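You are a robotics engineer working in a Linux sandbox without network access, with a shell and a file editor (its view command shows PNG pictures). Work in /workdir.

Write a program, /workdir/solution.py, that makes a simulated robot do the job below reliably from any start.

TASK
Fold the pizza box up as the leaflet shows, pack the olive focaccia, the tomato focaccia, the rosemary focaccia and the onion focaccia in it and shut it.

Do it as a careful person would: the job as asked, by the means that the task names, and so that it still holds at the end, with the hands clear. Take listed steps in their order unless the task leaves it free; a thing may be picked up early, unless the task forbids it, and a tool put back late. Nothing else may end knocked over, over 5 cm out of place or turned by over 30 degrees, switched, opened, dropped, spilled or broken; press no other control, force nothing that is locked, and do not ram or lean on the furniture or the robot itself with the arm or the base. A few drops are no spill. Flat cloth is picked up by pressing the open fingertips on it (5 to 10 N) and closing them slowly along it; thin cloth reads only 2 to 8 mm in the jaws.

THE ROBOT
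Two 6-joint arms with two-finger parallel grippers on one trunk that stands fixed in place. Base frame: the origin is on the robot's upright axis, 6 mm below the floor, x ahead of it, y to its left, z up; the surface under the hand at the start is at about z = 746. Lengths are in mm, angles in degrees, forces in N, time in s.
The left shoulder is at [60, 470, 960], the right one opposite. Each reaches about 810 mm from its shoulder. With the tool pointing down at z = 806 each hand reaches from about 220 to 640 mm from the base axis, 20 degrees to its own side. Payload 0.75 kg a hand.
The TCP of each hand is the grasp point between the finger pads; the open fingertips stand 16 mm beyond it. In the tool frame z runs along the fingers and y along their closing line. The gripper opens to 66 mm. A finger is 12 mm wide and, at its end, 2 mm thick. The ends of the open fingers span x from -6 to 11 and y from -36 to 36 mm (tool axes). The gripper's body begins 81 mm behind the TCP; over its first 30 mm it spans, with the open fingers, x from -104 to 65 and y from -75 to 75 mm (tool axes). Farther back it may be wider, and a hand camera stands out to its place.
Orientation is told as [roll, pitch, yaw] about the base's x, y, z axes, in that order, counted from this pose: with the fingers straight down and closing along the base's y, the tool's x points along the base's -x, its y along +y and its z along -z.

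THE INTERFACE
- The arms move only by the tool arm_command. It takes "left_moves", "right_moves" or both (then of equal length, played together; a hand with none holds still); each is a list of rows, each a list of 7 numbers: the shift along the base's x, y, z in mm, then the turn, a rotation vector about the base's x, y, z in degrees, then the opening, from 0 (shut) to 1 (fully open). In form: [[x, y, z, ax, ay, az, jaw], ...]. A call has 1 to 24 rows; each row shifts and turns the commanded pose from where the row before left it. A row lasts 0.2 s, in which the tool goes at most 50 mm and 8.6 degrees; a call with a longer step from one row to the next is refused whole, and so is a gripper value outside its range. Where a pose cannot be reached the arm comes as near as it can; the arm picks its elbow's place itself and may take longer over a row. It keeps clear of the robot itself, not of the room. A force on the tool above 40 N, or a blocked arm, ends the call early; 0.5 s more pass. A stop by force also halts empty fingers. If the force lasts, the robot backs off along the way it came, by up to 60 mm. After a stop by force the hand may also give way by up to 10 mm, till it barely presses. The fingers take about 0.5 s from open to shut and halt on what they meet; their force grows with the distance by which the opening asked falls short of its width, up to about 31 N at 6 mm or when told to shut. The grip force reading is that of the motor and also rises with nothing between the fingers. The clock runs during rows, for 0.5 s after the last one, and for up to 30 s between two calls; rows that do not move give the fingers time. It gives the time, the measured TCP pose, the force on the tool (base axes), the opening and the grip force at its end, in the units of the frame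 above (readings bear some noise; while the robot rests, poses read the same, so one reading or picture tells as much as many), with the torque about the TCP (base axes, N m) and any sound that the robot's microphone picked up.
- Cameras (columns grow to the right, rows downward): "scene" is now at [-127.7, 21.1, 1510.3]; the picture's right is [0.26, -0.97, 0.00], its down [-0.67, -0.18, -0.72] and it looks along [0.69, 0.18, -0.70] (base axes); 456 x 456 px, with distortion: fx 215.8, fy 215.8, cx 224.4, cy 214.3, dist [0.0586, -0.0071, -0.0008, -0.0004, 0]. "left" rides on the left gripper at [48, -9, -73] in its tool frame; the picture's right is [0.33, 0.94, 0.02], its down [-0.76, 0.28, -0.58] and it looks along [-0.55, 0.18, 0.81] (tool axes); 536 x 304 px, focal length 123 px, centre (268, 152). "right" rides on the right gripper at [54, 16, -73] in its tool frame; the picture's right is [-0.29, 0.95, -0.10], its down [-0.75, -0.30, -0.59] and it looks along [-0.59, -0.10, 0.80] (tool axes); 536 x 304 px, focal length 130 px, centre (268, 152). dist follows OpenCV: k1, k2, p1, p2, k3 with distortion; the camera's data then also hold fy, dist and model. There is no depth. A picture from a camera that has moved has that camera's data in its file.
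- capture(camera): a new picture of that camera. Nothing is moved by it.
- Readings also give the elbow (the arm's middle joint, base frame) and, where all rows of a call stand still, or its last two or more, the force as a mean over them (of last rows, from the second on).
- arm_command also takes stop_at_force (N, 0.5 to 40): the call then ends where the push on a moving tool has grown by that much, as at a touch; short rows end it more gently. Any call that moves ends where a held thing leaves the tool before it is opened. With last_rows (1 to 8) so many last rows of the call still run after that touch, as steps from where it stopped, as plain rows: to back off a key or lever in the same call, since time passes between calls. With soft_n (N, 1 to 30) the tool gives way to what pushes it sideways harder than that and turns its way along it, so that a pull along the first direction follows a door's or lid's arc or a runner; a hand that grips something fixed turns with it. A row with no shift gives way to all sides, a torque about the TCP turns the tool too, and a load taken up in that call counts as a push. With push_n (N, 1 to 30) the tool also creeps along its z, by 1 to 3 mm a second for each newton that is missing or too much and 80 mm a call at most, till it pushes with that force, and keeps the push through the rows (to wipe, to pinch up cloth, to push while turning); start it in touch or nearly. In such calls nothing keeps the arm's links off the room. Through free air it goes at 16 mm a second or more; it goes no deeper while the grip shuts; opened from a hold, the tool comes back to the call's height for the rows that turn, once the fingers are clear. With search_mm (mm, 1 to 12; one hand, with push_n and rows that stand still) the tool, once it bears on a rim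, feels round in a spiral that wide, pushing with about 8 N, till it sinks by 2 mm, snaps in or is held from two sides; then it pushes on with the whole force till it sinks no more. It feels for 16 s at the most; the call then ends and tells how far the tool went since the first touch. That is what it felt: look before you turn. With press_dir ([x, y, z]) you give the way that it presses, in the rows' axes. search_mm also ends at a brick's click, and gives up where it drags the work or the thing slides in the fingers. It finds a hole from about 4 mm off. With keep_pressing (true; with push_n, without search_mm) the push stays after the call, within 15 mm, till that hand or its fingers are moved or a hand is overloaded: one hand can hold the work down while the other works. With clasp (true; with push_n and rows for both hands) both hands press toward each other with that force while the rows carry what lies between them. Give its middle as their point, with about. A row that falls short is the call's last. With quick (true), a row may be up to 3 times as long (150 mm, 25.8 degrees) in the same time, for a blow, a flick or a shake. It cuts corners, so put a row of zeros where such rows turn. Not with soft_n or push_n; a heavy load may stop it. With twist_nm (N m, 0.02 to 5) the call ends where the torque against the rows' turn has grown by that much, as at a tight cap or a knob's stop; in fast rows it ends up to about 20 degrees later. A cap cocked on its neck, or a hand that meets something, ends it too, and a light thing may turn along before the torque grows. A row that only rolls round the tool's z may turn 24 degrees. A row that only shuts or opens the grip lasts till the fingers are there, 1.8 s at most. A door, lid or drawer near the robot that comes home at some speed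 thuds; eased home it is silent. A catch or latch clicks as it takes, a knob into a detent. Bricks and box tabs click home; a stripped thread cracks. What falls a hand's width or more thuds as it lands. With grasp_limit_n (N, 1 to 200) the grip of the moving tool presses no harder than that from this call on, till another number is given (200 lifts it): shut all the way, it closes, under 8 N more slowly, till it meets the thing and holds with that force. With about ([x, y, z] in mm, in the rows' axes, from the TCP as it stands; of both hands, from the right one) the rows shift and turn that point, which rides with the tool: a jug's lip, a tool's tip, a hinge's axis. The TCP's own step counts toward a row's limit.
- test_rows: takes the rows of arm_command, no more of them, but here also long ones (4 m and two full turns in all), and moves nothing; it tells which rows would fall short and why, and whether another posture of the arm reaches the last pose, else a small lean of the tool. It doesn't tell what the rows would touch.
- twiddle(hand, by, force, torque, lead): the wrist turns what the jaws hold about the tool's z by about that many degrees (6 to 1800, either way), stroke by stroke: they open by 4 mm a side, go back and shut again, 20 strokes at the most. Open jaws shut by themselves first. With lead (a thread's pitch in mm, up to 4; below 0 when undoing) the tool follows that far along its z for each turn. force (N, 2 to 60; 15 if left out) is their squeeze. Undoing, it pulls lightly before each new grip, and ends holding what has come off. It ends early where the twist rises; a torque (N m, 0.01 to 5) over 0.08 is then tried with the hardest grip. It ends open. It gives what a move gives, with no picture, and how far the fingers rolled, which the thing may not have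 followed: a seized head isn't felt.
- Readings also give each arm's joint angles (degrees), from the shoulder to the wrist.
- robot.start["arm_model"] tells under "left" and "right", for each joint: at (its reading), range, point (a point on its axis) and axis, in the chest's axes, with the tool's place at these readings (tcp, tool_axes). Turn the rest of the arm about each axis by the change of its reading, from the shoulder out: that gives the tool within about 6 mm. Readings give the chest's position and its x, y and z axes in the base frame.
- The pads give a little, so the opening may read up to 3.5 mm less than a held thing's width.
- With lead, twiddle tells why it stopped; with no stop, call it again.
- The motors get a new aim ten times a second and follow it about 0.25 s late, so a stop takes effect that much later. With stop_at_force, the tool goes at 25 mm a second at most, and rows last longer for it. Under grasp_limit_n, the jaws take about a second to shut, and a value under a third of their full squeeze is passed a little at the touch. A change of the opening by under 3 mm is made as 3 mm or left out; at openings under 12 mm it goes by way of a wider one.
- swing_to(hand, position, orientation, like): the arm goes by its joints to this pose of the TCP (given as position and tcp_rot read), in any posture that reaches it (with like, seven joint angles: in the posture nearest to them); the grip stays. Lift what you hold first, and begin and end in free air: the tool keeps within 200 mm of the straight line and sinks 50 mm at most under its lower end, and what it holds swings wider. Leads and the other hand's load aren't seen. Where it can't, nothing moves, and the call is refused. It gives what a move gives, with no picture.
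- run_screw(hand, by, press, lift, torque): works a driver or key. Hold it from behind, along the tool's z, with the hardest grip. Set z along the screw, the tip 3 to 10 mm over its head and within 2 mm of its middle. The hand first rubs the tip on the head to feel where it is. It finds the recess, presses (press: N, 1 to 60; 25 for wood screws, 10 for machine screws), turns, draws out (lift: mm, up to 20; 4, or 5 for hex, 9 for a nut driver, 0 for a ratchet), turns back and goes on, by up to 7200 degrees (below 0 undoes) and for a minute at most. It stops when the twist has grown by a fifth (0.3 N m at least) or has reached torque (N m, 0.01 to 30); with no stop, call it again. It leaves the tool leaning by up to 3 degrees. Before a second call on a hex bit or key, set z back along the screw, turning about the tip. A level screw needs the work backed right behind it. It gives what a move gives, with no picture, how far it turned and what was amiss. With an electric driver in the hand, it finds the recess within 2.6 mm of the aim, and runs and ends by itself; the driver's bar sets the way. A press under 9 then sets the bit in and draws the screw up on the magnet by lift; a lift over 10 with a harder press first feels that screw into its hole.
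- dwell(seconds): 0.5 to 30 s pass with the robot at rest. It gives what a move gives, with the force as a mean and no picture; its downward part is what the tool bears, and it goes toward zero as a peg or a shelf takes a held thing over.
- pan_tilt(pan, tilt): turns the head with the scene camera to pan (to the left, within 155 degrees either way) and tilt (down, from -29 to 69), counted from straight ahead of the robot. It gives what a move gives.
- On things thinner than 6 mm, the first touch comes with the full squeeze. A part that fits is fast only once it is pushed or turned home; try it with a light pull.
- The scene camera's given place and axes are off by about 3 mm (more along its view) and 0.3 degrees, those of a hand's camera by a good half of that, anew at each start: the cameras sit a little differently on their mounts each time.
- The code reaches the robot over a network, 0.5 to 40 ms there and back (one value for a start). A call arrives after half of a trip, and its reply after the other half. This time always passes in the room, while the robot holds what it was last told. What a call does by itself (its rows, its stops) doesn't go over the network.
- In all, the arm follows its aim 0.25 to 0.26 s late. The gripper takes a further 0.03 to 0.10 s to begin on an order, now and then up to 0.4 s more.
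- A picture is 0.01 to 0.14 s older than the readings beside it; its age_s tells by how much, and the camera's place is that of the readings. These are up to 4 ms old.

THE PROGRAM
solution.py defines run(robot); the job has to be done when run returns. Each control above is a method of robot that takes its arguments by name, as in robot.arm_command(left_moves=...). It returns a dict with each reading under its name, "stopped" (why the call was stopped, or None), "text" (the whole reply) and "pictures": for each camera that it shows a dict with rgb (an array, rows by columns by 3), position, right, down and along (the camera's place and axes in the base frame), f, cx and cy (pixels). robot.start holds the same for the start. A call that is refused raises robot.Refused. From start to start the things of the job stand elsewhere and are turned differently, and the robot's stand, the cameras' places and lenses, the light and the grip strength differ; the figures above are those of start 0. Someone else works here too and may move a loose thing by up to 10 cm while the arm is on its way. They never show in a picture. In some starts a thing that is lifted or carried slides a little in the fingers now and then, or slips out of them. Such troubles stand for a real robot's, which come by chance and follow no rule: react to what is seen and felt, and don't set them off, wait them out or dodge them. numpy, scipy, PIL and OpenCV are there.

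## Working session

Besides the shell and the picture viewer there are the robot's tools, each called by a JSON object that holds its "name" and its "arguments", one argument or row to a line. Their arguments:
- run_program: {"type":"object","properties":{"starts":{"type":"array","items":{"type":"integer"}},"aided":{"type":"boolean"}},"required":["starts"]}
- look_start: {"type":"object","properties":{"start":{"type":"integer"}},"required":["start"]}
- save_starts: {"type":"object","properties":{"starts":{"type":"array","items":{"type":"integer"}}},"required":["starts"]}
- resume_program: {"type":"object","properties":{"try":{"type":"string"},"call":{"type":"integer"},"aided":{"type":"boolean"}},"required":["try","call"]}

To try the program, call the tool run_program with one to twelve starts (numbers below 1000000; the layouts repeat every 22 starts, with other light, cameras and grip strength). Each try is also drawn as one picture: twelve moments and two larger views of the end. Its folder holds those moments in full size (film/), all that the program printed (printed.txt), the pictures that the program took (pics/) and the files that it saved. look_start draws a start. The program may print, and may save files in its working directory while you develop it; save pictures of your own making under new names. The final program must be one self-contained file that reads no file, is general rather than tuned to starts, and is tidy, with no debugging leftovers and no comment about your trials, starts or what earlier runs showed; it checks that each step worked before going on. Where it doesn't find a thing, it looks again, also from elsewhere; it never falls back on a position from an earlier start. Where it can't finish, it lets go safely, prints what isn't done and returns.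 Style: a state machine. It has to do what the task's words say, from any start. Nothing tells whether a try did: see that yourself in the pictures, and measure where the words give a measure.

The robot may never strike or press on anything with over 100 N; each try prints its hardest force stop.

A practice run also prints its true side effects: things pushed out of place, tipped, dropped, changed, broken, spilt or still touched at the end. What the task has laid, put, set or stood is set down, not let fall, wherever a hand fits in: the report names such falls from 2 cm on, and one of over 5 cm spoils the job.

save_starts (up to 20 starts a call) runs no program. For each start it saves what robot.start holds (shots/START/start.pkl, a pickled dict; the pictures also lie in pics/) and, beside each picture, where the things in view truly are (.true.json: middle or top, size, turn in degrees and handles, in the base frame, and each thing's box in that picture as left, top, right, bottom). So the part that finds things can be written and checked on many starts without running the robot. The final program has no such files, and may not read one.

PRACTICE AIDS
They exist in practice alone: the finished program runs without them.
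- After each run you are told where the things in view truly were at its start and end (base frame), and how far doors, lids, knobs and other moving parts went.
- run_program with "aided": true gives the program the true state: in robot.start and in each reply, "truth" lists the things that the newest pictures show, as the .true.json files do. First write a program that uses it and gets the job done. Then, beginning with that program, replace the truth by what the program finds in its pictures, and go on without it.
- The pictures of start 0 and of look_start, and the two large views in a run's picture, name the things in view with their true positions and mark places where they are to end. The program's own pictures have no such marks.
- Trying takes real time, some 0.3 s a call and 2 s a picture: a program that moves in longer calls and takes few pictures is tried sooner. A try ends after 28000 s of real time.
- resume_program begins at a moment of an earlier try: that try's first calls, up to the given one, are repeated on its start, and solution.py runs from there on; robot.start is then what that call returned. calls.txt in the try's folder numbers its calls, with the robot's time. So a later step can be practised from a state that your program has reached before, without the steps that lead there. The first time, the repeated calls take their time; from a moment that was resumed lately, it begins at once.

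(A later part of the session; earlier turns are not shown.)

```bash
cd /workdir && cat src/e_sight.py src/f_room.py
```

```text
# ---------------------------------------------------------------- seeing

CELL = 4.0
GOOD_MATCH, SURE_MATCH = 0.33, 0.43
GRID = np.stack(np.meshgrid(np.arange(60, 860, CELL), np.arange(-620, 780, CELL), [0.0], indexing="ij"), -1)[:, :, 0]
SPHERE = unit(list(itertools.product((-1, 0, 1), repeat=3)))
WORKTOP = GRID[42:128:3, 80:268:3].reshape(-1, 3)


def cell_of(points):
    """Index into GRID of the cells under the points."""
    ij = np.rint((np.asarray(points)[..., :2] - GRID[0, 0, :2]) / CELL).astype(int)
    return tuple(np.moveaxis(np.clip(ij, 0, np.array(GRID.shape[:2]) - 1), -1, 0))


def nudged(v):
    """The small motion given by a shift and a rotation vector."""
    return frame(turn(v[3:6]), v[:3])


class Shot:
    """A picture and its camera. The warmth of a pixel is 0 on the table and 1 or more on card.

    The tints are those that the table had in this camera's pictures so far."""

    def __init__(self, camera, picture, arm, robot, table, tints):
        self.camera, self.robot, self.rgb = camera, robot, picture["rgb"].astype(np.float32)
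        self.told = self.pose = frame(np.array([picture[k] for k in ("right", "down", "along")]).T, picture["position"])
        self.focal = np.array([picture["f"], picture.get("fy", picture["f"])])
        self.centre = np.array([picture["cx"], picture["cy"]])
        self.dist = picture.get("dist", np.zeros(5))
        if arm:
            self.q, self.mount = arm.q, inverse(arm.reading) @ self.told
            self.pose = arm.pose @ self.mount
        self.red, green, blue = cv2.split(cv2.GaussianBlur(self.rgb, (0, 0), 0.6) + 4)
        redness, blueness = np.log(self.red / green) + np.clip(self.red - 235, 0, 20) / 160, np.log(blue / green)
        uv = self.project(WORKTOP + table * EZ)
        uv = uv[self.inside(uv)] if self.inside(uv).sum() > 60 else self.centre * (1 + np.mgrid[-1:1:30j, -1:1:30j].reshape(2, -1).T)
        self.lit = np.float32(np.maximum(self.red, green) > 0.34 * np.percentile(self.sample(green, uv), 80))
        reds, blues, lit = (self.sample(cv2.blur(image, (5, 5)), uv) for image in (redness, blueness, self.lit))
        cloth = np.argsort(reds - lit)[int(0.04 * lit.sum()):int(0.2 * lit.sum()) + 1]
        self.exposure = np.sqrt(np.median(self.sample(green, uv[cloth])))
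        tints.append(np.median([reds[cloth], blues[cloth]], 1))
        tint = tints[-1] if np.abs(tints[-1] - np.median(tints, 0)).max() < 0.05 else np.median(tints, 0)
        redness, blueness = redness - tint[0], blueness - tint[1]
        self.warmth = (redness - 0.7 * np.maximum(blueness, 0)) / 0.22
        self.pale = np.clip(cv2.blur(blueness, (3, 3)) / 0.06 - 0.8, 0, 1)

    def project(self, points, pose=None):
        local = apply(inverse(self.pose if pose is None else pose), points)
        x, y = np.moveaxis(np.clip(local[..., :2] / np.maximum(local[..., 2:], 1.0), -30, 30), -1, 0)
        k1, k2, p1, p2, k3 = self.dist
        r2 = np.minimum(x * x + y * y, 3.5)
        radial = 1 + r2 * (k1 + r2 * (k2 + r2 * k3))
        return self.centre + self.focal * np.stack([x * radial + 2 * p1 * x * y + p2 * (r2 + 2 * x * x),
                                                    y * radial + 2 * p2 * x * y + p1 * (r2 + 2 * y * y)], -1)

    def inside(self, uv, margin=2):
        return ((uv >= margin) & (uv < np.array(self.rgb.shape[1::-1]) - 1 - margin)).all(-1)

    def sample(self, image, uv):
        return map_coordinates(image, [uv[..., 1], uv[..., 0]], order=1)

    def hidden(self):
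        """The pixels that the robot covers."""
        mask, balls = np.zeros(self.red.shape, np.float32), self.robot
        if self.camera == "scene":
            body = [(x, s * y, BODY_TOP) for x, s in ((BODY_FRONT, 1), (60, -1)) for y in range(-450, 451, 50)]
            cv2.fillPoly(mask, [np.int32(self.project(body))], 1.0)
        for *centre, radius in balls[(balls[:, :3] - self.pose[:3, 3]) @ self.pose[:3, 2] > balls[:, 3] + 3]:
            cv2.fillConvexPoly(mask, cv2.convexHull(np.int32(self.project(centre + radius * SPHERE))), 1.0)
        return mask

    def cardness(self):
        """1 on card, -1 on the table and 0 on dark or grey things."""
        return np.clip(2.5 * self.warmth - 1.25, self.hidden - 1, 1) * self.lit * (1 - self.pale)

    def from_above(self, image, height):
        """The image laid out on the level plane at a height, cell by cell of GRID."""
        return self.sample(image, self.project(GRID + height * EZ))

    def cover(self, box):
        """The pixels that the box covers."""
        mask = np.zeros(self.red.shape, np.float32)
        for name, T in box.places().items():
            for face in (-CARD / 2, CARD / 2):
                cv2.fillPoly(mask, [np.int32(16 * self.project(apply(T, PANELS[name].outline + face * EZ)))], 1.0, shift=4)
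        return mask

    def rims(self, box):
        """The points of the box's rims that are in sight: their panels, flat places, pixels and outward normals."""
        T, eye = np.array(list(box.places().values())), self.pose[:3, 3]
        uv, ahead, beyond, above = (self.project(carry(T, RIM_PANEL, RIM + step))
                                    for step in (0, np.cross(EZ, RIM_OUT), RIM_OUT, EZ))
        normal = unit((ahead - uv)[:, ::-1] * [1, -1])
        normal *= np.sign(((beyond - uv) * normal).sum(1, keepdims=True))
        flat = RIM + CARD / 2 * np.sign(((above - uv) * normal).sum(1, keepdims=True)) * EZ
        points = carry(T, RIM_PANEL, flat)
        uv = self.project(points)
        seen = self.inside(uv) & ((points - eye) @ self.pose[:3, 2] > 25) & (self.sample(self.hidden, uv) < 0.5)
        for number, back in enumerate(map(inverse, T)):
            a, b = apply(back, eye), apply(back, points)
            crossing = a + (b - a) * a[2] / (a[2] - b[:, 2:] + 1e-9)
            seen &= ~((np.sign(a[2]) * b[:, 2] < -2) & (panel_at(crossing) == number))
        return RIM_PANEL[seen], flat[seen], uv[seen], normal[seen]

    def outer_rims(self, box):
        rims, cover = self.rims(box), self.cover(box)
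        outer = sum(self.sample(cover, rims[2] + d * rims[3]) for d in (2.2, 3.5)) < 0.3
        return [part[outer] for part in rims]

    def contrasts(self, box):
        """Along the outline of a box, 1 where card lies within and the table without, and 0 where both look alike."""
        _, _, uv, normal = self.outer_rims(box)
        return (self.sample(self.cardness, uv - 1.8 * normal) - self.sample(self.cardness, uv + 1.8 * normal)) / 2

    def evidence(self, box):
        """How strongly the picture speaks for a box: by edges under its rims, and by card under its panels."""
        panel, flat, uv, normal = self.rims(box)
        across = np.log(self.sample(self.red, uv[:, None] + np.arange(-3, 4)[:, None] * normal[:, None]) + 8)
        slope = np.abs(across[:, 2:] - across[:, :-2])
        edge = (slope[:, 1:4].mean(1) + slope[:, 2] - slope[:, 0] - slope[:, 4]) / (slope.max(1) + 0.08)
        edge = edge * (self.sample(self.cardness, uv - 1.5 * normal) >= 0) - 0.15
        off_crease = ((flat - CREASES[panel]) * OUTS[panel]).sum(1) > 1
        pixel_size = apart(box.pose, self.pose) / self.focal[0]
        return edge[off_crease].sum() + 0.025 * pixel_size * (self.cover(box) * self.cardness).sum()

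    def outline(self, box, window):
        """Finds the edges between card and table within a window of pixels round the box's expected outline."""
        panel, flat, uv, normal = self.outer_rims(box)
        steps = np.arange(-window - 2.5, window + 2.6, 0.25)
        red, warmth, lit = (self.sample(image, uv[:, None] + steps[:, None] * normal[:, None])
                            for image in (self.red, self.warmth, self.lit))
        change = np.clip(warmth[:, :-20] - warmth[:, 20:] - 0.3, 0, 0.3) * (warmth[:, 20:] < 0.55) * (lit[:, :-20] * lit[:, 20:] > 0.9)
        strength = change * (np.abs(red[:, 8:-12] - red[:, 12:-8]) + 12 * (warmth[:, 8:-12] - warmth[:, 12:-8]))
        found = strength.max(1, initial=0) > 1.5
        target = uv + steps[10:-10][strength.argmax(1)][:, None] * normal
        return panel[found], flat[found], target[found], normal[found]


def adjust(model, spread, shots, windows):
    """Fits the parameters of a model, which gives a box and camera poses, to the edges in the shots.

    The parameters start at 0 and are expected within their spread. Also returns the edge points matched in each shot."""
    x = np.zeros(len(spread))
    for window in windows:
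        box, poses = model(x)
        for shot, pose in zip(shots, poses):
            shot.pose = pose
        edges = [shot.outline(box, window / (2 if shot.camera == "scene" else 1)) for shot in shots]

        def misses(x):
            box, poses = model(x)
            T = np.array(list(box.places().values()))
            return [((shot.project(carry(T, panel, flat), pose) - target) * normal).sum(1)
                    for shot, pose, (panel, flat, target, normal) in zip(shots, poses, edges)]

        miss = np.concatenate(misses(x))
        slope = np.array([np.concatenate(misses(x + 0.01 * d)) - miss for d in np.diag(spread)]).T / 0.01
        step = np.zeros(len(x))
        for scale in np.geomspace(window, window / 6, 6):
            weight = 0.8 / (1 + ((miss + slope @ step) / scale) ** 2) ** 2 / max(1, window / 4)
            step = -np.linalg.solve(slope.T @ (weight[:, None] * slope) + np.eye(len(x)), slope.T @ (weight * miss) + x / spread)
        x = x + step * spread
    for shot, pose in zip(shots, model(x)[1]):
        shot.pose = pose
    return x, misses(x)


def search_table(shot, box, yaws, radius):
    """The place within a radius where a box of this shape best explains a shot, and how well, up to 1."""
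    level = box.pose[2, 3]
    cardness, half, found = shot.from_above(shot.cardness, level), 100, []
    padded, near = np.pad(cardness, half), np.linalg.norm((GRID - box.pose[:3, 3])[..., :2], axis=-1) < radius
    for yaw in yaws:
        i, j = cell_of(box.pose[:3, 3])
        shadow = shot.from_above(shot.cover(Box(frame(rz(yaw), GRID[i, j] + level * EZ), box.angle)), level)
        shadow = np.pad(shadow, half)[i:i + 2 * half + 1, j:j + 2 * half + 1]
        ring = cv2.dilate(shadow, np.ones((11, 11))) - shadow
        score = near * cv2.matchTemplate(padded, shadow / shadow.sum() - ring / ring.sum(), cv2.TM_CCORR) / 2
        found.append((score.max(), frame(rz(yaw), GRID.reshape(-1, 3)[score.argmax()] + level * EZ)))
    score, pose = max(found, key=lambda f: f[0])
    return Box(pose, box.angle), score


def fit_outline(box, shots, windows, loose):
    """Fits the place of a box and the angles of its loose panels to its outline in the shots."""
    eyes = [shot.pose for shot in shots]

    def model(x):
        moved = Box(box.pose @ frame(rz(x[2]), [*x[:2], 0]), box.angle)
        return (moved.folded({name: box.angle[name] + change for name, change in zip(loose, x[3:])}),
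                [eye @ nudged(error) for eye, error in zip(eyes, x[3 + len(loose):].reshape(-1, 6))])

    doubts = [np.repeat([2.5, 0.03] if shot.camera == "scene" else [1.2, 0.3], 3) for shot in shots]
    spread = np.concatenate([[12, 12, 5], [1.5 if name == "lid" else 3 for name in loose], *doubts])
    return model(adjust(model, spread, shots, windows)[0])[0]


def likeliest(box, shots, options, expected, trust):
    """The box folded by the one of several sets of angles that the shots and what is expected speak for."""
    def odds(angles):
        surprise = sum(min(trust, ((angle - expected.angle[name]) / 4) ** 2) for name, angle in angles.items())
        return sum(shot.evidence(box.folded(angles)) for shot in shots) - surprise

    return box.folded(max(options, key=odds))


def measure(expected, shots, doubtful, trust):
    """The box that some shots show, and how well it matches them, up to 1. The last shot is the scene camera's.

    Doubtful panels may be at any angle; for each, one is given that is likely if the expected one is wrong."""
    eyes, found = [shot.pose for shot in shots], []
    for box in (expected, search_table(shots[-1], expected, expected.yaw() + np.arange(-32, 33, 4), 130)[0]):
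        if found and np.abs(box.balls() - found[0][0].balls()).max() < 14:
            break
        for shot, eye in zip(shots, eyes):
            shot.pose = eye
        for windows in ((14, 8), (8, 4))[:1 + bool(doubtful)]:
            box = fit_outline(box, shots, windows, ())
            between = [{name: s * a + (1 - s) * box.angle[name] for name, a in doubtful.items()} for s in np.linspace(0, 1, 8)]
            box = likeliest(box, shots, between, expected, trust) if len(doubtful) > 1 else box
            for name in doubtful:
                box = likeliest(box, shots, [{name: a} for a in range(0, 115, 3)], expected, trust)
        box = fit_outline(box, shots, (8, 4, 2), box.springy())
        for name in box.springy():
            if "side" in name:
                least = 0 if name in doubtful else min(expected.angle[name], SIDE_REST)
                box = likeliest(box, shots, [{name: max(least, box.angle[name] + a)} for a in range(-14, 15, 2)], box, 5)
        found.append((box, np.concatenate([[0]] + [shot.contrasts(box) for shot in shots]).mean()))
    return max(found, key=lambda option: option[1])


# ---------------------------------------------------------------- the focaccias and the room

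PIECE = np.array([57.0, 43.5, 21.0])
BOARD = 12.0
HUES = {"olive": (-0.04, 0.12, 0.25), "tomato": (-0.85, 0.14, 0.26), "rosemary": (0.13, 0.13, 0.1), "onion": (-0.2, 0, 0.19)}
CORNERS = np.array([(1, 1, 0), (-1, 1, 0), (-1, -1, 0), (1, -1, 0)])
TOPPINGS = np.array(list(itertools.product((-17.5, 0, 17.5), (-10.5, 10.5), [0])))
SQUARE = np.linspace(CORNERS, np.roll(CORNERS, 1, 0), 9, axis=1)[:, 1:-1]
BRINKS = np.array([SQUARE * (PIECE / 2 - 3), SQUARE * (PIECE / 2 + 3)])
SIDE_BRINKS = np.array([SQUARE * [17, 4.5, 0], SQUARE * [32, 13.5, 0]])
GRAIN = 1.5
Piece = collections.namedtuple("Piece", "pose hue")


def patch(size, step):
    """Points that cover a level rectangle about the origin."""
    x, y = (np.linspace(-s / 2, s / 2, int(s / step) + 1) for s in size)
    return np.stack(np.meshgrid(x, y, [0.0], indexing="ij"), -1)[:, :, 0]


def disc(size):
    return cv2.getStructuringElement(cv2.MORPH_ELLIPSE, (size, size))


def at(image, poses, marks):
    """Values of an image that covers a square about the origin, at some marks taken along with each of many poses."""
    cells = apply(poses, marks.reshape(-1, 3))[..., :2] / GRAIN + (len(image) - 1) / 2
    return map_coordinates(image, np.moveaxis(cells, -1, 0), order=1).reshape(-1, *marks.shape[:-1])


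def find_pieces(shot, centre, span):
    """Poses of the golden oblongs with six toppings that a shot shows in a level square about a centre, the plainest first."""
    points = patch((span, span), GRAIN)
    uv = shot.project(points + centre + PIECE[2] / 2 * EZ)
    golden = cv2.GaussianBlur(shot.sample(np.sqrt(shot.rgb) @ [0.62, 0.38, -0.78], uv) / shot.exposure, (0, 0), 0.7)
    bare = cv2.morphologyEx(golden, cv2.MORPH_CLOSE, disc(9))
    dough = cv2.GaussianBlur(shot.sample(np.log(shot.rgb + 15) @ [0, 1, -0.4], uv), (0, 0), 0.7)
    spotty = cv2.blur(cv2.morphologyEx(dough, cv2.MORPH_BLACKHAT, disc(7)), (7, 7))
    in_view = np.float32(shot.inside(uv))

    def likeness(poses):
        rim, around = np.moveaxis(at(golden, poses, BRINKS).mean(-1), 1, 0)
        core = at(bare, poses, 1.2 * TOPPINGS).min(1, keepdims=True)
        outline = ((excess(core - around) + 0.004) * (excess(rim - around) + 0.004)).prod(1) ** 0.25
        toppings = np.sort(excess(at(spotty, poses, TOPPINGS)))[:, :2].prod(1)
        return (outline * toppings) ** 0.25 * at(in_view, poses, BRINKS[0]).min((1, 2))

    def fit(poses):
        edges = at(bare, poses, BRINKS[0]) - at(golden, poses, BRINKS[1])
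        return edges.mean((1, 2)) * excess(at(spotty, poses, TOPPINGS)).mean(1) ** 0.7

    busy = cv2.blur(spotty, (19, 19))[::2, ::2]
    poses = frame(rz(np.arange(-90, 90, 7.5))[:, None], points[::2, ::2][busy >= min(0.012, busy.max())]).reshape(-1, 4, 4)
    shifts = np.array([frame(rz(yaw), shift) for yaw in np.arange(-12, 13, 1.5) for shift in patch((8, 8), 1).reshape(-1, 3)])
    scores, found = likeness(poses), []
    while scores.max() > 0.035:
        near = poses[scores.argmax()] @ shifts
        fits = [fit(near @ np.diag([size, size, 1, 1])) for size in (0.84, 0.92, 1, 1.08)]
        found.append(near[np.max(fits, 0).argmax()])
        scores[np.linalg.norm(poses[:, :3, 3] - found[-1][:3, 3], axis=1) < 43] = 0
    return [frame(p=centre) @ pose for pose in found]


def find_upright(shot, centre, span):
    """The foot of a focaccia that stands on edge in a level square, known by the pale side that it turns up, or None."""
    points = patch((span, span), GRAIN)
    uv = shot.project(points + centre + PIECE[:2].mean() * EZ)
    light = cv2.GaussianBlur(shot.sample(np.log(shot.rgb[..., 1] + 15), uv), (0, 0), 0.7)
    seen, in_view = light[::2, ::2], np.float32(shot.inside(uv))
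    poses = frame(rz(np.arange(-90, 90, 5))[:, None], points[::2, ::2][seen >= np.percentile(seen, 75)]).reshape(-1, 4, 4)
    rim, around = np.moveaxis(at(light, poses, SIDE_BRINKS), 1, 0)
    steps = np.sort(rim.reshape(len(poses), -1))[:, 2:3] - around.mean(-1)
    scores = np.sort(steps)[:, :3].mean(1) * at(in_view, poses, SIDE_BRINKS[1]).min((1, 2))
    note('upright', score=int(100 * scores.max()))
    return frame(p=centre) @ poses[scores.argmax()] if scores.max() > 0.4 else None


def is_topped(shot, face):
    """Whether the middle of a focaccia's face, given as a pose with z pointing out of it, has dark spots."""
    uv = shot.project(apply(face, patch((34, 28), GRAIN) + PIECE[2] / 2 * EZ))
    dough = cv2.GaussianBlur(shot.sample(np.log(shot.rgb + 15) @ [0.4, 0.6, -0.2], uv), (0, 0), 0.7)
    return np.percentile(cv2.morphologyEx(dough, cv2.MORPH_BLACKHAT, disc(9))[2:-2, 2:-2], 80) > 0.032


def topping_hue(shot, pose):
    """How much more red than green the toppings of a focaccia take from its dough, how much blue, and how dark they are."""
    channels, hues = cv2.split(np.log(shot.rgb + 15)), []
    for topping in TOPPINGS:
        uv = shot.project(apply(pose, 0.8 * topping + patch((16, 16), GRAIN) + PIECE[2] / 2 * EZ))
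        colours = [cv2.GaussianBlur(shot.sample(channel, uv), (0, 0), 2).ravel() for channel in channels]
        red, green, blue = np.cov(colours) @ [1, 1, 0]
        hues.append([*np.array([red - green, blue / 4]) / (red + green + 1e-9), 2 * colours[1].std()])
    return np.median(hues, 0)


def blobs(mask, least):
    """The convex hulls of the connected parts of a mask over GRID that cover at least so many square centimetres."""
    _, labels, stats, _ = cv2.connectedComponentsWithStats(cv2.morphologyEx(np.uint8(mask), cv2.MORPH_OPEN, np.ones((3, 3))))
    areas = stats[:, cv2.CC_STAT_AREA] * CELL ** 2 / 100
    return [convex(labels == n) for n in np.argsort(-areas) if n and areas[n] >= least]


def convex(mask):
    return cv2.fillConvexPoly(np.uint8(mask), cv2.convexHull(cv2.findNonZero(np.uint8(mask))), 1) > 0


class Room:
    """The table, the board and the leaflet, as the scene camera shows them beside the box."""

    def __init__(self, shot, box):
        self.level = box.pose[2, 3] - CARD / 2
        card, hidden, warmth, pale, lit, green = (shot.from_above(image, self.level) for image in (
            shot.cover(box), shot.hidden, shot.warmth, shot.pale, shot.lit, shot.rgb[..., 1]))
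        open_view = (hidden < 0.5) & (cv2.dilate(card, np.ones((5, 5))) < 0.5) & shot.inside(shot.project(GRID + self.level * EZ))
        cloth = np.uint8(open_view & (warmth < 0.5) & (pale < 0.5) & (lit > 0.5))
        self.table = blobs(cv2.morphologyEx(cloth, cv2.MORPH_OPEN, np.ones((7, 7))) + cv2.dilate(card, np.ones((9, 9))) > 0.5, 0)[0]
        self.inland = CELL * (distance_transform_edt(self.table) - distance_transform_edt(~self.table))
        bright = green * cv2.GaussianBlur(1.0 * cloth, (0, 0), 22) > 1.2 * cv2.GaussianBlur(green * cloth, (0, 0), 22)
        tall = blobs(open_view & bright & (GRID[..., 0] > box.pose[0, 3] + 60), 60)
        self.leaflet = np.any([0 * bright] + [blob for blob in tall if blob[-10:].any() and self.inland[blob].max() > 25], 0)
        boards = blobs(open_view & (warmth > 0.7) & ~self.leaflet & (self.inland > 8), 150)
        if not boards:
            raise Trouble("the serving board was not found")
        self.board = boards[0]
        self.ramp = np.zeros(bright.shape)
        inward = unit((shot.pose[:3, 3] - GRID) * [1, 1, 0])
        for depth in np.arange(0, 170, CELL):
            self.ramp[self.leaflet[cell_of(GRID + depth * inward)]] = 12 + 1.55 * depth
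        self.furnish(None)

    def search_spots(self):
        """Where to look for focaccias: the near and the far half of the board, then all round it."""
        centre = GRID[self.board].mean(0) + (self.level + BOARD) * EZ
        out = unit((centre - shoulder("right")) * [1, 1, 0])
        spots = [centre + rz(a) @ out * r for a, r in [(180, 40), (0, 40)] + [(a, 125) for a in range(90, 450, 60)]]
        return spots[:2] + [spot for spot in spots[2:] if spot[0] > 270 and np.linalg.norm((spot - shoulder("right"))[:2]) < 680]

    def furnish(self, pieces):
        """Works out the distance to all things, with the focaccias at these poses or else anywhere on the board."""
        height = np.maximum(self.ramp, self.board * (BOARD + (PIECE[2] if pieces is None else 0)))
        for pose in pieces or ():
            height[cell_of(apply(pose, patch(PIECE[:2], 2)))] = BOARD + PIECE[2]
        coarse = cv2.dilate(height, np.ones((2, 2)))[::2, ::2]
        self.distance = distance_transform_edt(coarse[..., None] <= np.arange(-4, 360, 2 * CELL).clip(0) - 1e-3 * (coarse[..., None] > 0), 2 * CELL)

    def gap(self, balls):
        """Least distance from a set of balls, or from each of many sets, to the things on the table."""
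        index = (balls[..., :3] - GRID[0, 0] - self.level * EZ) / (2 * CELL)
        return (map_coordinates(self.distance, np.moveaxis(index, -1, 0), order=1, mode="nearest") - balls[..., 3]).min(-1)
```

```bash
cd /workdir && cat src/h_plan.py src/i_worker.py src/m_job.py
```

```text
# ---------------------------------------------------------------- the leaflet's steps and where to do them

Step = collections.namedtuple("Step", "name skill part result least")


def both_ends(name, skill, kind, result, least):
    return [Step(name.format(part), skill, part, {part: result}, {part: least}) for part in (f"{end} {kind}" for end in ENDS)]


STEPS = [
    *both_ends("raising the {}", "fold_side", "side", 83, 67),
    *both_ends("folding in the {}", "fold_front_ear", "front ear", 86, 74)[::-1],
    Step("creasing the front wall", "crease_front", None, {"front": 35}, {"front": 26}),
    Step("bending up the inner wall", "hook_inner", None, {"front": 12, "top": 66}, {"top": 50}),
    Step("rolling the front wall over", "roll_inner", None,
         {"front": 90, "top": 85, "inner": 95, **{f"{end} {part}": 90 for end in ENDS for part in ("side", "front ear")}}, {}),
    *both_ends("folding in the {}", "fold_back_ear", "back ear", 95, 85),
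    Step("raising the back wall", "raise_back", None, {"back": 40}, {"back": 30}),
    *both_ends("folding in the {}", "fold_wing", "wing", 99, 80),
    Step("folding in the flap", "fold_flap", None, {"flap": 69, "back": 33}, {"flap": 55}),
    Step("packing the focaccias", "pack", None, {}, {}),
    Step("shutting the lid", "shut_lid", None, {"back": 88, "lid": 92, "flap": 87}, {"lid": 82}),
]
PLACES = np.array([frame(rz(yaw), [x, y, 0]) for x in range(290, 451, 10) for y in range(0, 281, 14) for yaw in range(-48, 25, 6)])
SHIFT_COST = 50.0


def pressing(hand, *spots):
    """Ways for shut fingers to press on points of the box."""
    ways = [attitude(-out * SIDE[hand], lean, -out * SIDE[hand]) for lean, out in ((5, 55), (22, 55), (35, 55), (44, 55), (35, 95), (44, 95))]
    return hand, 0.0, [[tip_at(spot, R) for spot in spots] for R in ways]


def reaches(box, step):
    """The reaches that a step needs, each as a hand, its opening and several ways to do it, given by their poses."""
    part = step.part
    holding = "right", 0.6, [[front_grip(box, lean)] for lean in GRIP_LEANS]
    if step.skill == "fold_side":
        crease, out = PANELS[part].crease + PRYING_SPOT, PANELS[part].out
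        poses = [prying_pose(box, part, crease + 60 * out)] + [side_stroke(box, part, crease, a)[0] for a in (60, 152)]
        return [("left", 1.0, [poses]), pressing("right", -22 * out - 104 * EY)]
    if step.skill == "fold_front_ear":
        end = np.sign(PANELS[part].crease[0])
        return [pressing("left", (85 * end, 25, 0)), pressing("right", (122 * end, -120, 20), (82 * end, -40, 20))]
    if step.skill == "crease_front":
        return [("left", 1.0, [[tipping_stroke(box, end, a)[0] for a in (0, 72)] for end in (1, -1)]), pressing("right", (0, -99, 0))]
    if step.skill == "hook_inner":
        return [("left", 0.0, [[pinning_pose(box, 14), drawn_back(pinning_pose(box, 45), 55)]]),
                ("right", 0.0, [[hooking_stroke(box, lean, *at)[0] for at in ((35, 32), (14, 136))] for lean in GRIP_LEANS])]
    if step.skill == "roll_inner":
        return [pressing("left", (0, 35, 0)),
                ("right", 1.0, [rolling_poses(box, leans) for leans in ROLL_LEANS])]
    if step.skill == "fold_back_ear":
        end = np.sign(PANELS[part].crease[0])
        return [holding, pressing("left", (122 * end, 120, 20), (85 * end, 40, 20))]
    if step.skill == "raise_back":
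        return [holding, ("left", 1.0, [[frame(p=45 * EY) @ drawn_back(raising_pose(box, 8), 45), raising_pose(box, 103)]])]
    if step.skill == "fold_wing":
        poses = [drawn_back(twisting_pose(box, part, a), d) for a, d in ((0, 70), (0, 0), (124, 0), (72, 70))]
        return [holding, ("left", 1.0, [poses + [drawn_back(flattening_pose(box, part, 30, 14), 90), flattening_pose(box, part, 41, 63)]])]
    if step.skill == "fold_flap":
        return [holding, ("left", 1.0, [[drawn_back(twisting_pose(box, "flap", a), d) for a, d in ((0, 70), (124, 0), (72, 70))]])]
    if step.skill == "pack":
        return [("right", 0.8, [[piece_grip(slot_pose(box, slot), pitch)] for pitch in slot_pitches(slot)]) for slot in SLOTS]
    return [("left", 1.0, [[closing_stroke(box, slope)[0] for slope in (28, 90, 180)]]),
            ("right", 1.0, [[fence_pose(box, -101.5, -43, 46, 52), fence_pose(box, -20, -108, 40), fence_pose(box, -20, -70, 62)]])]


def cramp(distance):
    return 1.5 * excess(20 - distance) + 4 * excess(10 - distance)


def awkwardness(room, hand, T, jaw=1.0):
    return unease(hand, T, jaw) + cramp(room.gap(hull(hand, T, jaw)) + 6)


def effort(room, hand, T, jaw=1.0):
    """How awkward it is to pass through a row of poses without a joint running out of turn."""
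    return awkwardness(room, hand, T, jaw).max(-1) + excess(np.ptp(joints_for(hand, T), axis=-2).max(-1) - 215) / 2


def lid_cramp(place, T):
    """How near the lid comes to the left forearm when that hand, at pose T, has tipped up the box at a place."""
    elbow, end = np.moveaxis(hull("left", T)[..., [-6, -7], :3], -2, 0)
    x, y, z = np.moveaxis((np.linspace(elbow, end, 20, axis=-2) - apply(place, [PANELS["front"].crease])) @ place[..., :3, :3], -1, 0)
    x, radius = np.abs(x), np.hypot(y, z)
    return cramp(np.max([x - 135, radius - 404, (x + radius - 480) / 1.41, z * cosd(72) - y * sind(72)], 0).min(-1) - 18)


def place_costs(room, number, places):
    """How ill each of the places of the box suits a step."""
    step, places = STEPS[number], raised(places, room.level + CARD / 2)
    box = Box(np.eye(4), {name: angle for done in STEPS[:number] for name, angle in done.result.items()})
    ends, costs = [1, -1] if number > 1 else [1], []
    sliding = "left", 0.7, [[side_grip(box, end, 35, pitch, -6)] for end in ends for pitch in (0, -30)]
    for hand, jaw, ways in reaches(box, step) + [sliding]:
        poses = places[:, None, None] @ np.array(ways)
        fouling = lid_cramp(places[:, None], poses[:, :, -1]) if step.skill == "crease_front" and not costs else 0
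        costs.append((effort(room, hand, poses, jaw) + fouling).min(1))
    rim = box.balls()[:, :3]
    points = apply(places, rim)
    costs.append(cramp(room.gap(np.insert(points, 3, 0, -1))))
    costs.append(excess(np.where(rim[:, 2] > 8, BODY_FRONT + 25, BODY_FRONT - 35) - points[..., 0]).max(1))
    feet = [*CORNERS * [112 if step is STEPS[-1] else 90, 80, 0]] + ([180 * PANELS[step.part].out] if step.skill == "fold_side" else [])
    costs.append(excess(-room.inland[cell_of(apply(places, feet))]).max(1))
    return (np.array(costs) ** 3).sum(0) / 50 + 20 * places[:, 1, 0] ** 2


class Planner:
    """Chooses the places for the box so that the steps are easy and it is seldom shifted."""

    def __init__(self, room):
        self.room = room
        self.costs = functools.cache(lambda number: place_costs(room, number, PLACES))

    def better_place(self, number, pose):
        """Where to shift the box before a step, or None if it can stay."""
        here, ahead = raised(pose, -pose[2, 3])[None], 0.0
        for later in range(len(STEPS) - 1, number - 1, -1):
            total = np.r_[self.costs(later), place_costs(self.room, later, here)] + ahead
            ahead = np.minimum(total, total[:-1].min() + SHIFT_COST)
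        return raised(PLACES[total[:-1].argmin()], pose[2, 3]) if total[-1] > ahead[-1] else None


# ---------------------------------------------------------------- getting about and looking

def attitudes(hand, place):
    """Ways for a tool to point down at a place, and their small costs for being unusual."""
    out = atan2d(*(place - shoulder(hand))[1::-1])
    leans = [(0, 0)] + list(itertools.product((12, 24, 35, 44), (-70, -35, 0, 35, 70)))
    yaw, lean, toward = np.array([(yaw, *lean) for yaw in range(-120, 121, 30) for lean in leans], float).T
    return attitude(out + yaw, lean, out + toward), lean / 8 + abs(yaw) / 60 + abs(toward) / 30


class Worker:
    """Moves the hands through the room and looks at the things in it."""

    def __init__(self, robot):
        self.robot, self.arms = robot, Arms(robot)
        self.mounts = dict.fromkeys(("scene", *SIDE), np.eye(4))
        self.tints = collections.defaultdict(list)
        self.box = Box(frame(p=[380, 120, 745]))
        self.room = None
        self.busy, self.filled = set(), set()

    def other_arm(self, hand):
        return self.arms[OTHER[hand]].balls()

    def crowding(self, hand, poses, jaw, avoid):
        """How awkward poses are, and how near they come to the room and to some balls."""
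        return awkwardness(self.room, hand, poses, jaw) + excess(35 - gap(hull(hand, poses, jaw), avoid))

    def easiest(self, hand, options, poses_for):
        return min(options, key=lambda option: effort(self.room, hand, np.array(poses_for(option))) // 3)

    def route(self, hand, pose, below=0.0):
        """A path to a pose over the tops of the box and the other things, with room for a load below the fingertips."""
        start = self.arms[hand].goal
        way = forward(hand, np.linspace(joints_for(hand, start), joints_for(hand, pose), 11))
        bow = np.sin(np.linspace(0, np.pi, len(way)))[:, None] * [-0.3, SIDE[hand], 0]
        detours = np.array(list(itertools.product(range(0, 260, 20), (0, 60, 120))))
        paths = np.array([frame(p=aside * bow + excess(min(start[2, 3], pose[2, 3]) + lift - way[:, 2:3, 3]) * EZ) @ way
                          for lift, aside in detours])
        balls = hull(hand, paths[:, 1:-1]) - [0, 0, below, 0]
        near = np.minimum(gap(balls, self.box.balls()), (balls[..., 2] - balls[..., 3]).min(-1) - self.box.pose[2, 3])
        near = np.minimum(near, gap(balls, self.other_arm(hand)) - 15)
        near = np.minimum(near, self.room.gap(balls)) if self.room else near
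        costs = (3 * excess(20 - near) + unease(hand, paths[:, 1:-1])).max(1) + detours.sum(1) / 30
        return [*paths[costs.argmin()], pose]

    def travel(self, hand, pose, jaw=None, below=0.0, within=4.0):
        if OTHER[hand] not in self.busy and gap(hull(hand, raised(pose, np.array([[0], [90]]))), self.other_arm(hand)).min() < 50:
            self.park(OTHER[hand])
        self.arms.reach(hand, *self.route(hand, pose, below), within=within, jaw=jaw, push=ZERO)

    def approach(self, hand, pose, jaw):
        """Brings a hand to where its work begins."""
        self.travel(hand, pose, jaw)
        if not self.busy and np.abs(self.glance([hand]).balls() - self.box.balls()).max() > 20:
            raise Trouble("the box has been moved")
        self.busy.add(hand)

    def park(self, *hands):
        poses = {h: frame(attitude(-25 * SIDE[h]), [310, 400 * SIDE[h], self.box.pose[2, 3] + 220]) for h in hands}
        self.arms.play({h: self.arms.steps(h, self.route(h, pose), push=ZERO) for h, pose in poses.items()})

    def shoot(self, camera):
        picture = self.robot.capture(camera=camera)["pictures"][camera]
        shot = Shot(camera, picture, self.arms.arm.get(camera), self.arms.balls(), self.box.pose[2, 3], self.tints[camera])
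        shot.pose = shot.pose @ self.mounts[camera]
        note('shot', shot=shot)
        return shot

    def lookout(self, hand):
        """A pose from which a hand's camera overlooks the box."""
        s, yaw = SIDE[hand], self.box.yaw()
        target = apply(self.box.pose, [-25, 20 + 60 * s, 10])
        poses = [viewing_pose(target, attitude(yaw, lean, yaw - s * toward), distance)
                 for lean in (28, 36, 44, 52) for toward in (60, 80) for distance in (300 + 20 * s, 350)]
        return self.easiest(hand, poses, lambda pose: [pose])

    def varied_views(self, hand, count=9):
        """Poses that show the box to a hand's camera in postures as unlike as can be."""
        poses = []
        for spot in itertools.product((-90, 90), (-130, 50, 230)):
            target = apply(self.box.pose, [*spot, 0])
            out = atan2d(*(target - shoulder(hand))[1::-1])
            poses += [viewing_pose(target, attitude(out + yaw, lean, out + toward), distance) for yaw, lean, toward, distance in
                      itertools.product(range(-120, 121, 40), (8, 32, 55), (-70, 0, 70), (190, 270))]
        poses = np.array(poses)
        balls, q = hull(hand, poses), joints_for(hand, poses)
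        good = ((self.crowding(hand, poses, 1, self.other_arm(hand)) < 9) & (np.abs(q[:, 3:] - [0, 65, 0]) < [95, 47, 130]).all(1)
                & (self.room.gap(balls) > 45) & ((balls[..., 2] - balls[..., 3]).min(-1) > self.box.pose[2, 3] + 55))
        poses, q = poses[good], q[good]
        unlike, chosen = cdist(q, q, "seuclidean"), [0]
        for _ in range(count):
            chosen.append(unlike[chosen].min(0).argmax())
        return poses[sorted(chosen[1:], key=lambda n: q[n, 5])]

    def calibrate(self, scene):
        """Finds the zero errors of the joints and the mounts of the cameras from many views of the flat blank."""
        shots, start = [scene], self.box.pose
        for hand in SIDE:
            for pose in self.varied_views(hand):
                self.travel(hand, pose, below=25, within=20)
                shots.append(self.shoot(hand))
            self.park(hand)

        def model(x):
            errors = dict(zip(SIDE, x[10:].reshape(2, 2, 6)))
            poses = [forward(s.camera, s.q + errors[s.camera][0]) @ s.mount @ nudged(errors[s.camera][1]) for s in shots[1:]]
            return Box(start @ frame(rz(x[3]), x[:3])), [scene.told @ nudged(x[4:10])] + poses

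        spread = np.array([10, 10, 7, 3] + [3, 3, 5, 0.3, 0.3, 0.3] + 2 * ([2] * 6 + [1.7] * 3 + [0.2] * 3))
        x, misses = adjust(model, spread, shots, (22, 14, 8, 5, 3, 2))
        note('calibrated', x=x, misses=misses)
        if np.percentile(np.abs(np.concatenate(misses)), 70) > 0.9:
            raise Trouble("the views of the blank do not agree")
        self.box, self.mounts["scene"] = model(x)[0], nudged(x[4:10])
        for hand, (zero, mount) in zip(SIDE, x[10:].reshape(2, 2, 6)):
            self.arms[hand].zero, self.mounts[hand] = zero, nudged(mount)
            self.arms[hand].goal = forward(hand, self.arms[hand].aim + zero)

    def survey(self):
        """Finds the blank and the things round it and calibrates the arms."""
        self.arms.anchor(*SIDE)
        self.park(*SIDE)
        scene = self.shoot("scene")
        self.box, score = search_table(scene, self.box, range(-180, 180, 4), 400)
        if score < 0.4:
            raise Trouble("the flat blank was not found")
        self.room = Room(scene, self.box)
        self.calibrate(scene)
        self.room = Room(scene, self.box)
        poses = [piece.pose for piece in self.gather(len(HUES), self.room.search_spots()[:2])]
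        self.room.furnish(poses if len(poses) >= len(HUES) else None)

    def in_box(self, place):
        return (np.abs(apply(inverse(self.box.pose), place)[:2]) < [80, 60]).all()

    def beside_box(self, shot, place):
        return self.room.inland[cell_of(place)] > -20 and shot.sample(shot.cover(self.box), shot.project(place[None])) < 0.5

    def pieces_near(self, spot, span):
        """The focaccias that the right camera sees round a spot, which is either in the box or beside it."""
        shot, inside, pieces = self.shoot("right"), self.in_box(spot), []
        for pose in find_pieces(shot, np.r_[spot[:2], self.room.level + (CARD if inside else BOARD) + PIECE[2] / 2], span):
            place, ray = pose[:3, 3], (pose - shot.pose)[:3, 3]
            if self.in_box(place) if inside else self.beside_box(shot, place):
                lower = 0 if inside or self.room.board[cell_of(place)] else BOARD
                pieces.append(Piece(frame(p=-lower / ray[2] * ray) @ pose, topping_hue(shot, pose)))
        return pieces

    def hover(self, spot, hands):
        """Takes the camera of the handiest of some hands over a spot; returns that hand."""
        views = []
        for hand, lean in itertools.product(hands, (-8, -2, 4, 10, 16, 22)):
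            out = atan2d(*(spot - shoulder(hand))[1::-1])
            pose = viewing_pose(spot, attitude(out, lean, out), 225)
            views.append((awkwardness(self.room, hand, pose) + lean / 4, hand, pose))
        _, hand, pose = min(views, key=lambda view: view[0])
        self.travel(hand, pose, 1, within=10)
        return hand

    def pieces_under(self, spot):
        self.hover(spot, ["right"])
        return self.pieces_near(spot, 280)

    def gather(self, count, spots):
        """Looks at one spot after another until so many focaccias are found."""
        pieces = []
        for spot in spots:
            pieces += [new for new in self.pieces_under(spot) if all(apart(new.pose, old.pose) > 35 for old in pieces)]
            if len(pieces) >= count:
                break
        return pieces

    def upright_under(self, spot, span):
        """Takes the right camera over a spot; returns the foot of a focaccia on edge on or next to the board, or None."""
        shot = self.shoot(self.hover(spot, ["right"]))
        foot = find_upright(shot, np.r_[spot[:2], self.room.level + BOARD * self.room.board[cell_of(spot)]], span)
        if foot is None or not self.room.board[cell_of(apply(foot, 35 * CORNERS))].any():
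            return None
        return foot if self.beside_box(shot, foot[:3, 3]) else None

    def glance(self, hands, doubtful=None):
        """Measures the box from where the cameras are; where they do not tell, it is as expected."""
        shots = [self.shoot(camera) for camera in (*hands, "scene")]
        box, match = measure(self.box, shots, doubtful or {}, 3)
        note('glance', shots=shots, box=box, match=match, doubtful=doubtful or {}, trust=3)
        return box if match > SURE_MATCH else self.box

    def look(self, doubtful=None, trust=3):
        """Measures the box with the cameras of the free hands, after a close look at a doubtful panel."""
        free, doubtful = [hand for hand in SIDE if hand not in self.busy], doubtful or {}
        for _ in range(2):
            spots = [apply(self.box.place(name), PANELS[name].outline.mean(0)) for name in doubtful]
            shots = [self.shoot(self.hover(spot, free)) for spot in spots[:1]]
            for hand in sorted(free, key=lambda hand: hand not in [shot.camera for shot in shots]):
                self.arms.move(hand, *self.route(hand, self.lookout(hand)), jaw=1, push=ZERO)
            shots += [self.shoot(camera) for camera in (*free, "scene")]
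            box, match = measure(self.box, shots, doubtful, trust)
            note('look', shots=shots, box=box, match=match, doubtful=doubtful, trust=trust)
            if match > GOOD_MATCH:
                self.box = box
                return
            self.park(*free)
            self.box = search_table(self.shoot("scene"), self.box, self.box.yaw() + np.arange(-88, 90, 4), 170)[0]
        raise Trouble("the box was not recognised")


# ---------------------------------------------------------------- the state machine

State = enum.Enum("State", "SURVEY PLACE WORK CHECK RECOVER GIVE_UP DONE END")
TRIES = 6


class Job(Folder):
    """For each step of the leaflet: places the box, works on it and checks the result before going on."""

    def __init__(self, robot):
        super().__init__(robot)
        self.planner, self.reason = None, ""
        self.number = self.shifts = 0

    def on_survey(self):
        self.survey()
        self.planner = Planner(self.room)
        self.look()
        return State.PLACE

    def on_place(self):
        note('mark')
        target = self.planner.better_place(self.number, self.box.pose)
        if target is None or self.shifts >= 2:
            return State.WORK
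        self.shifts += 1
        (self.slide if self.number else self.drag)(target)
        self.look()
        note(f'PUT {target[:2,3]}{atan2d(target[1,0],target[0,0]):.0f}')
        return State.PLACE

    def on_work(self):
        step, self.shifts = STEPS[self.number], 0
        getattr(self, step.skill)(step.part)
        return State.CHECK

    def on_check(self):
        step = STEPS[self.number]
        self.box = self.box.folded(step.result)
        self.look(dict.fromkeys(step.least, 0), trust=12)
        note('did')
        for name, least in step.least.items():
            if self.box.angle[name] < least:
                raise Trouble(f"the {name} is folded by only {self.box.angle[name]:.0f} degrees")
        self.number += 1
        return State.PLACE if self.number < len(STEPS) else State.DONE

    def on_recover(self):
        print(f"Starting over with {STEPS[self.number].name} because {self.reason}.")
        self.withdraw()
        if not self.planner:
            return State.SURVEY
        self.box = self.glance(SIDE, STEPS[self.number].result)
        self.look(STEPS[self.number].result)
        return State.PLACE

    def on_give_up(self):
        with contextlib.suppress(Trouble, self.robot.Refused):
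            self.withdraw()
        print(f"Stopped because {self.reason}. Not done: {', '.join(step.name for step in STEPS[self.number:])}.")
        return State.END

    def on_done(self):
        print("The box is folded, holds the four focaccias and is shut.")
        return State.END

    def run(self, state=State.SURVEY):
        tries = collections.Counter()
        while state != State.END:
            try:
                state = getattr(self, "on_" + state.name.lower())()
            except (Trouble, self.robot.Refused) as trouble:
                self.reason, progress = str(trouble), (self.number, len(self.filled))
                tries[progress] += 1
                note('TROUBLE ' + self.reason[:90])
                state = State.RECOVER if tries[progress] < TRIES else State.GIVE_UP


def run(robot):
    Job(robot).run()
```

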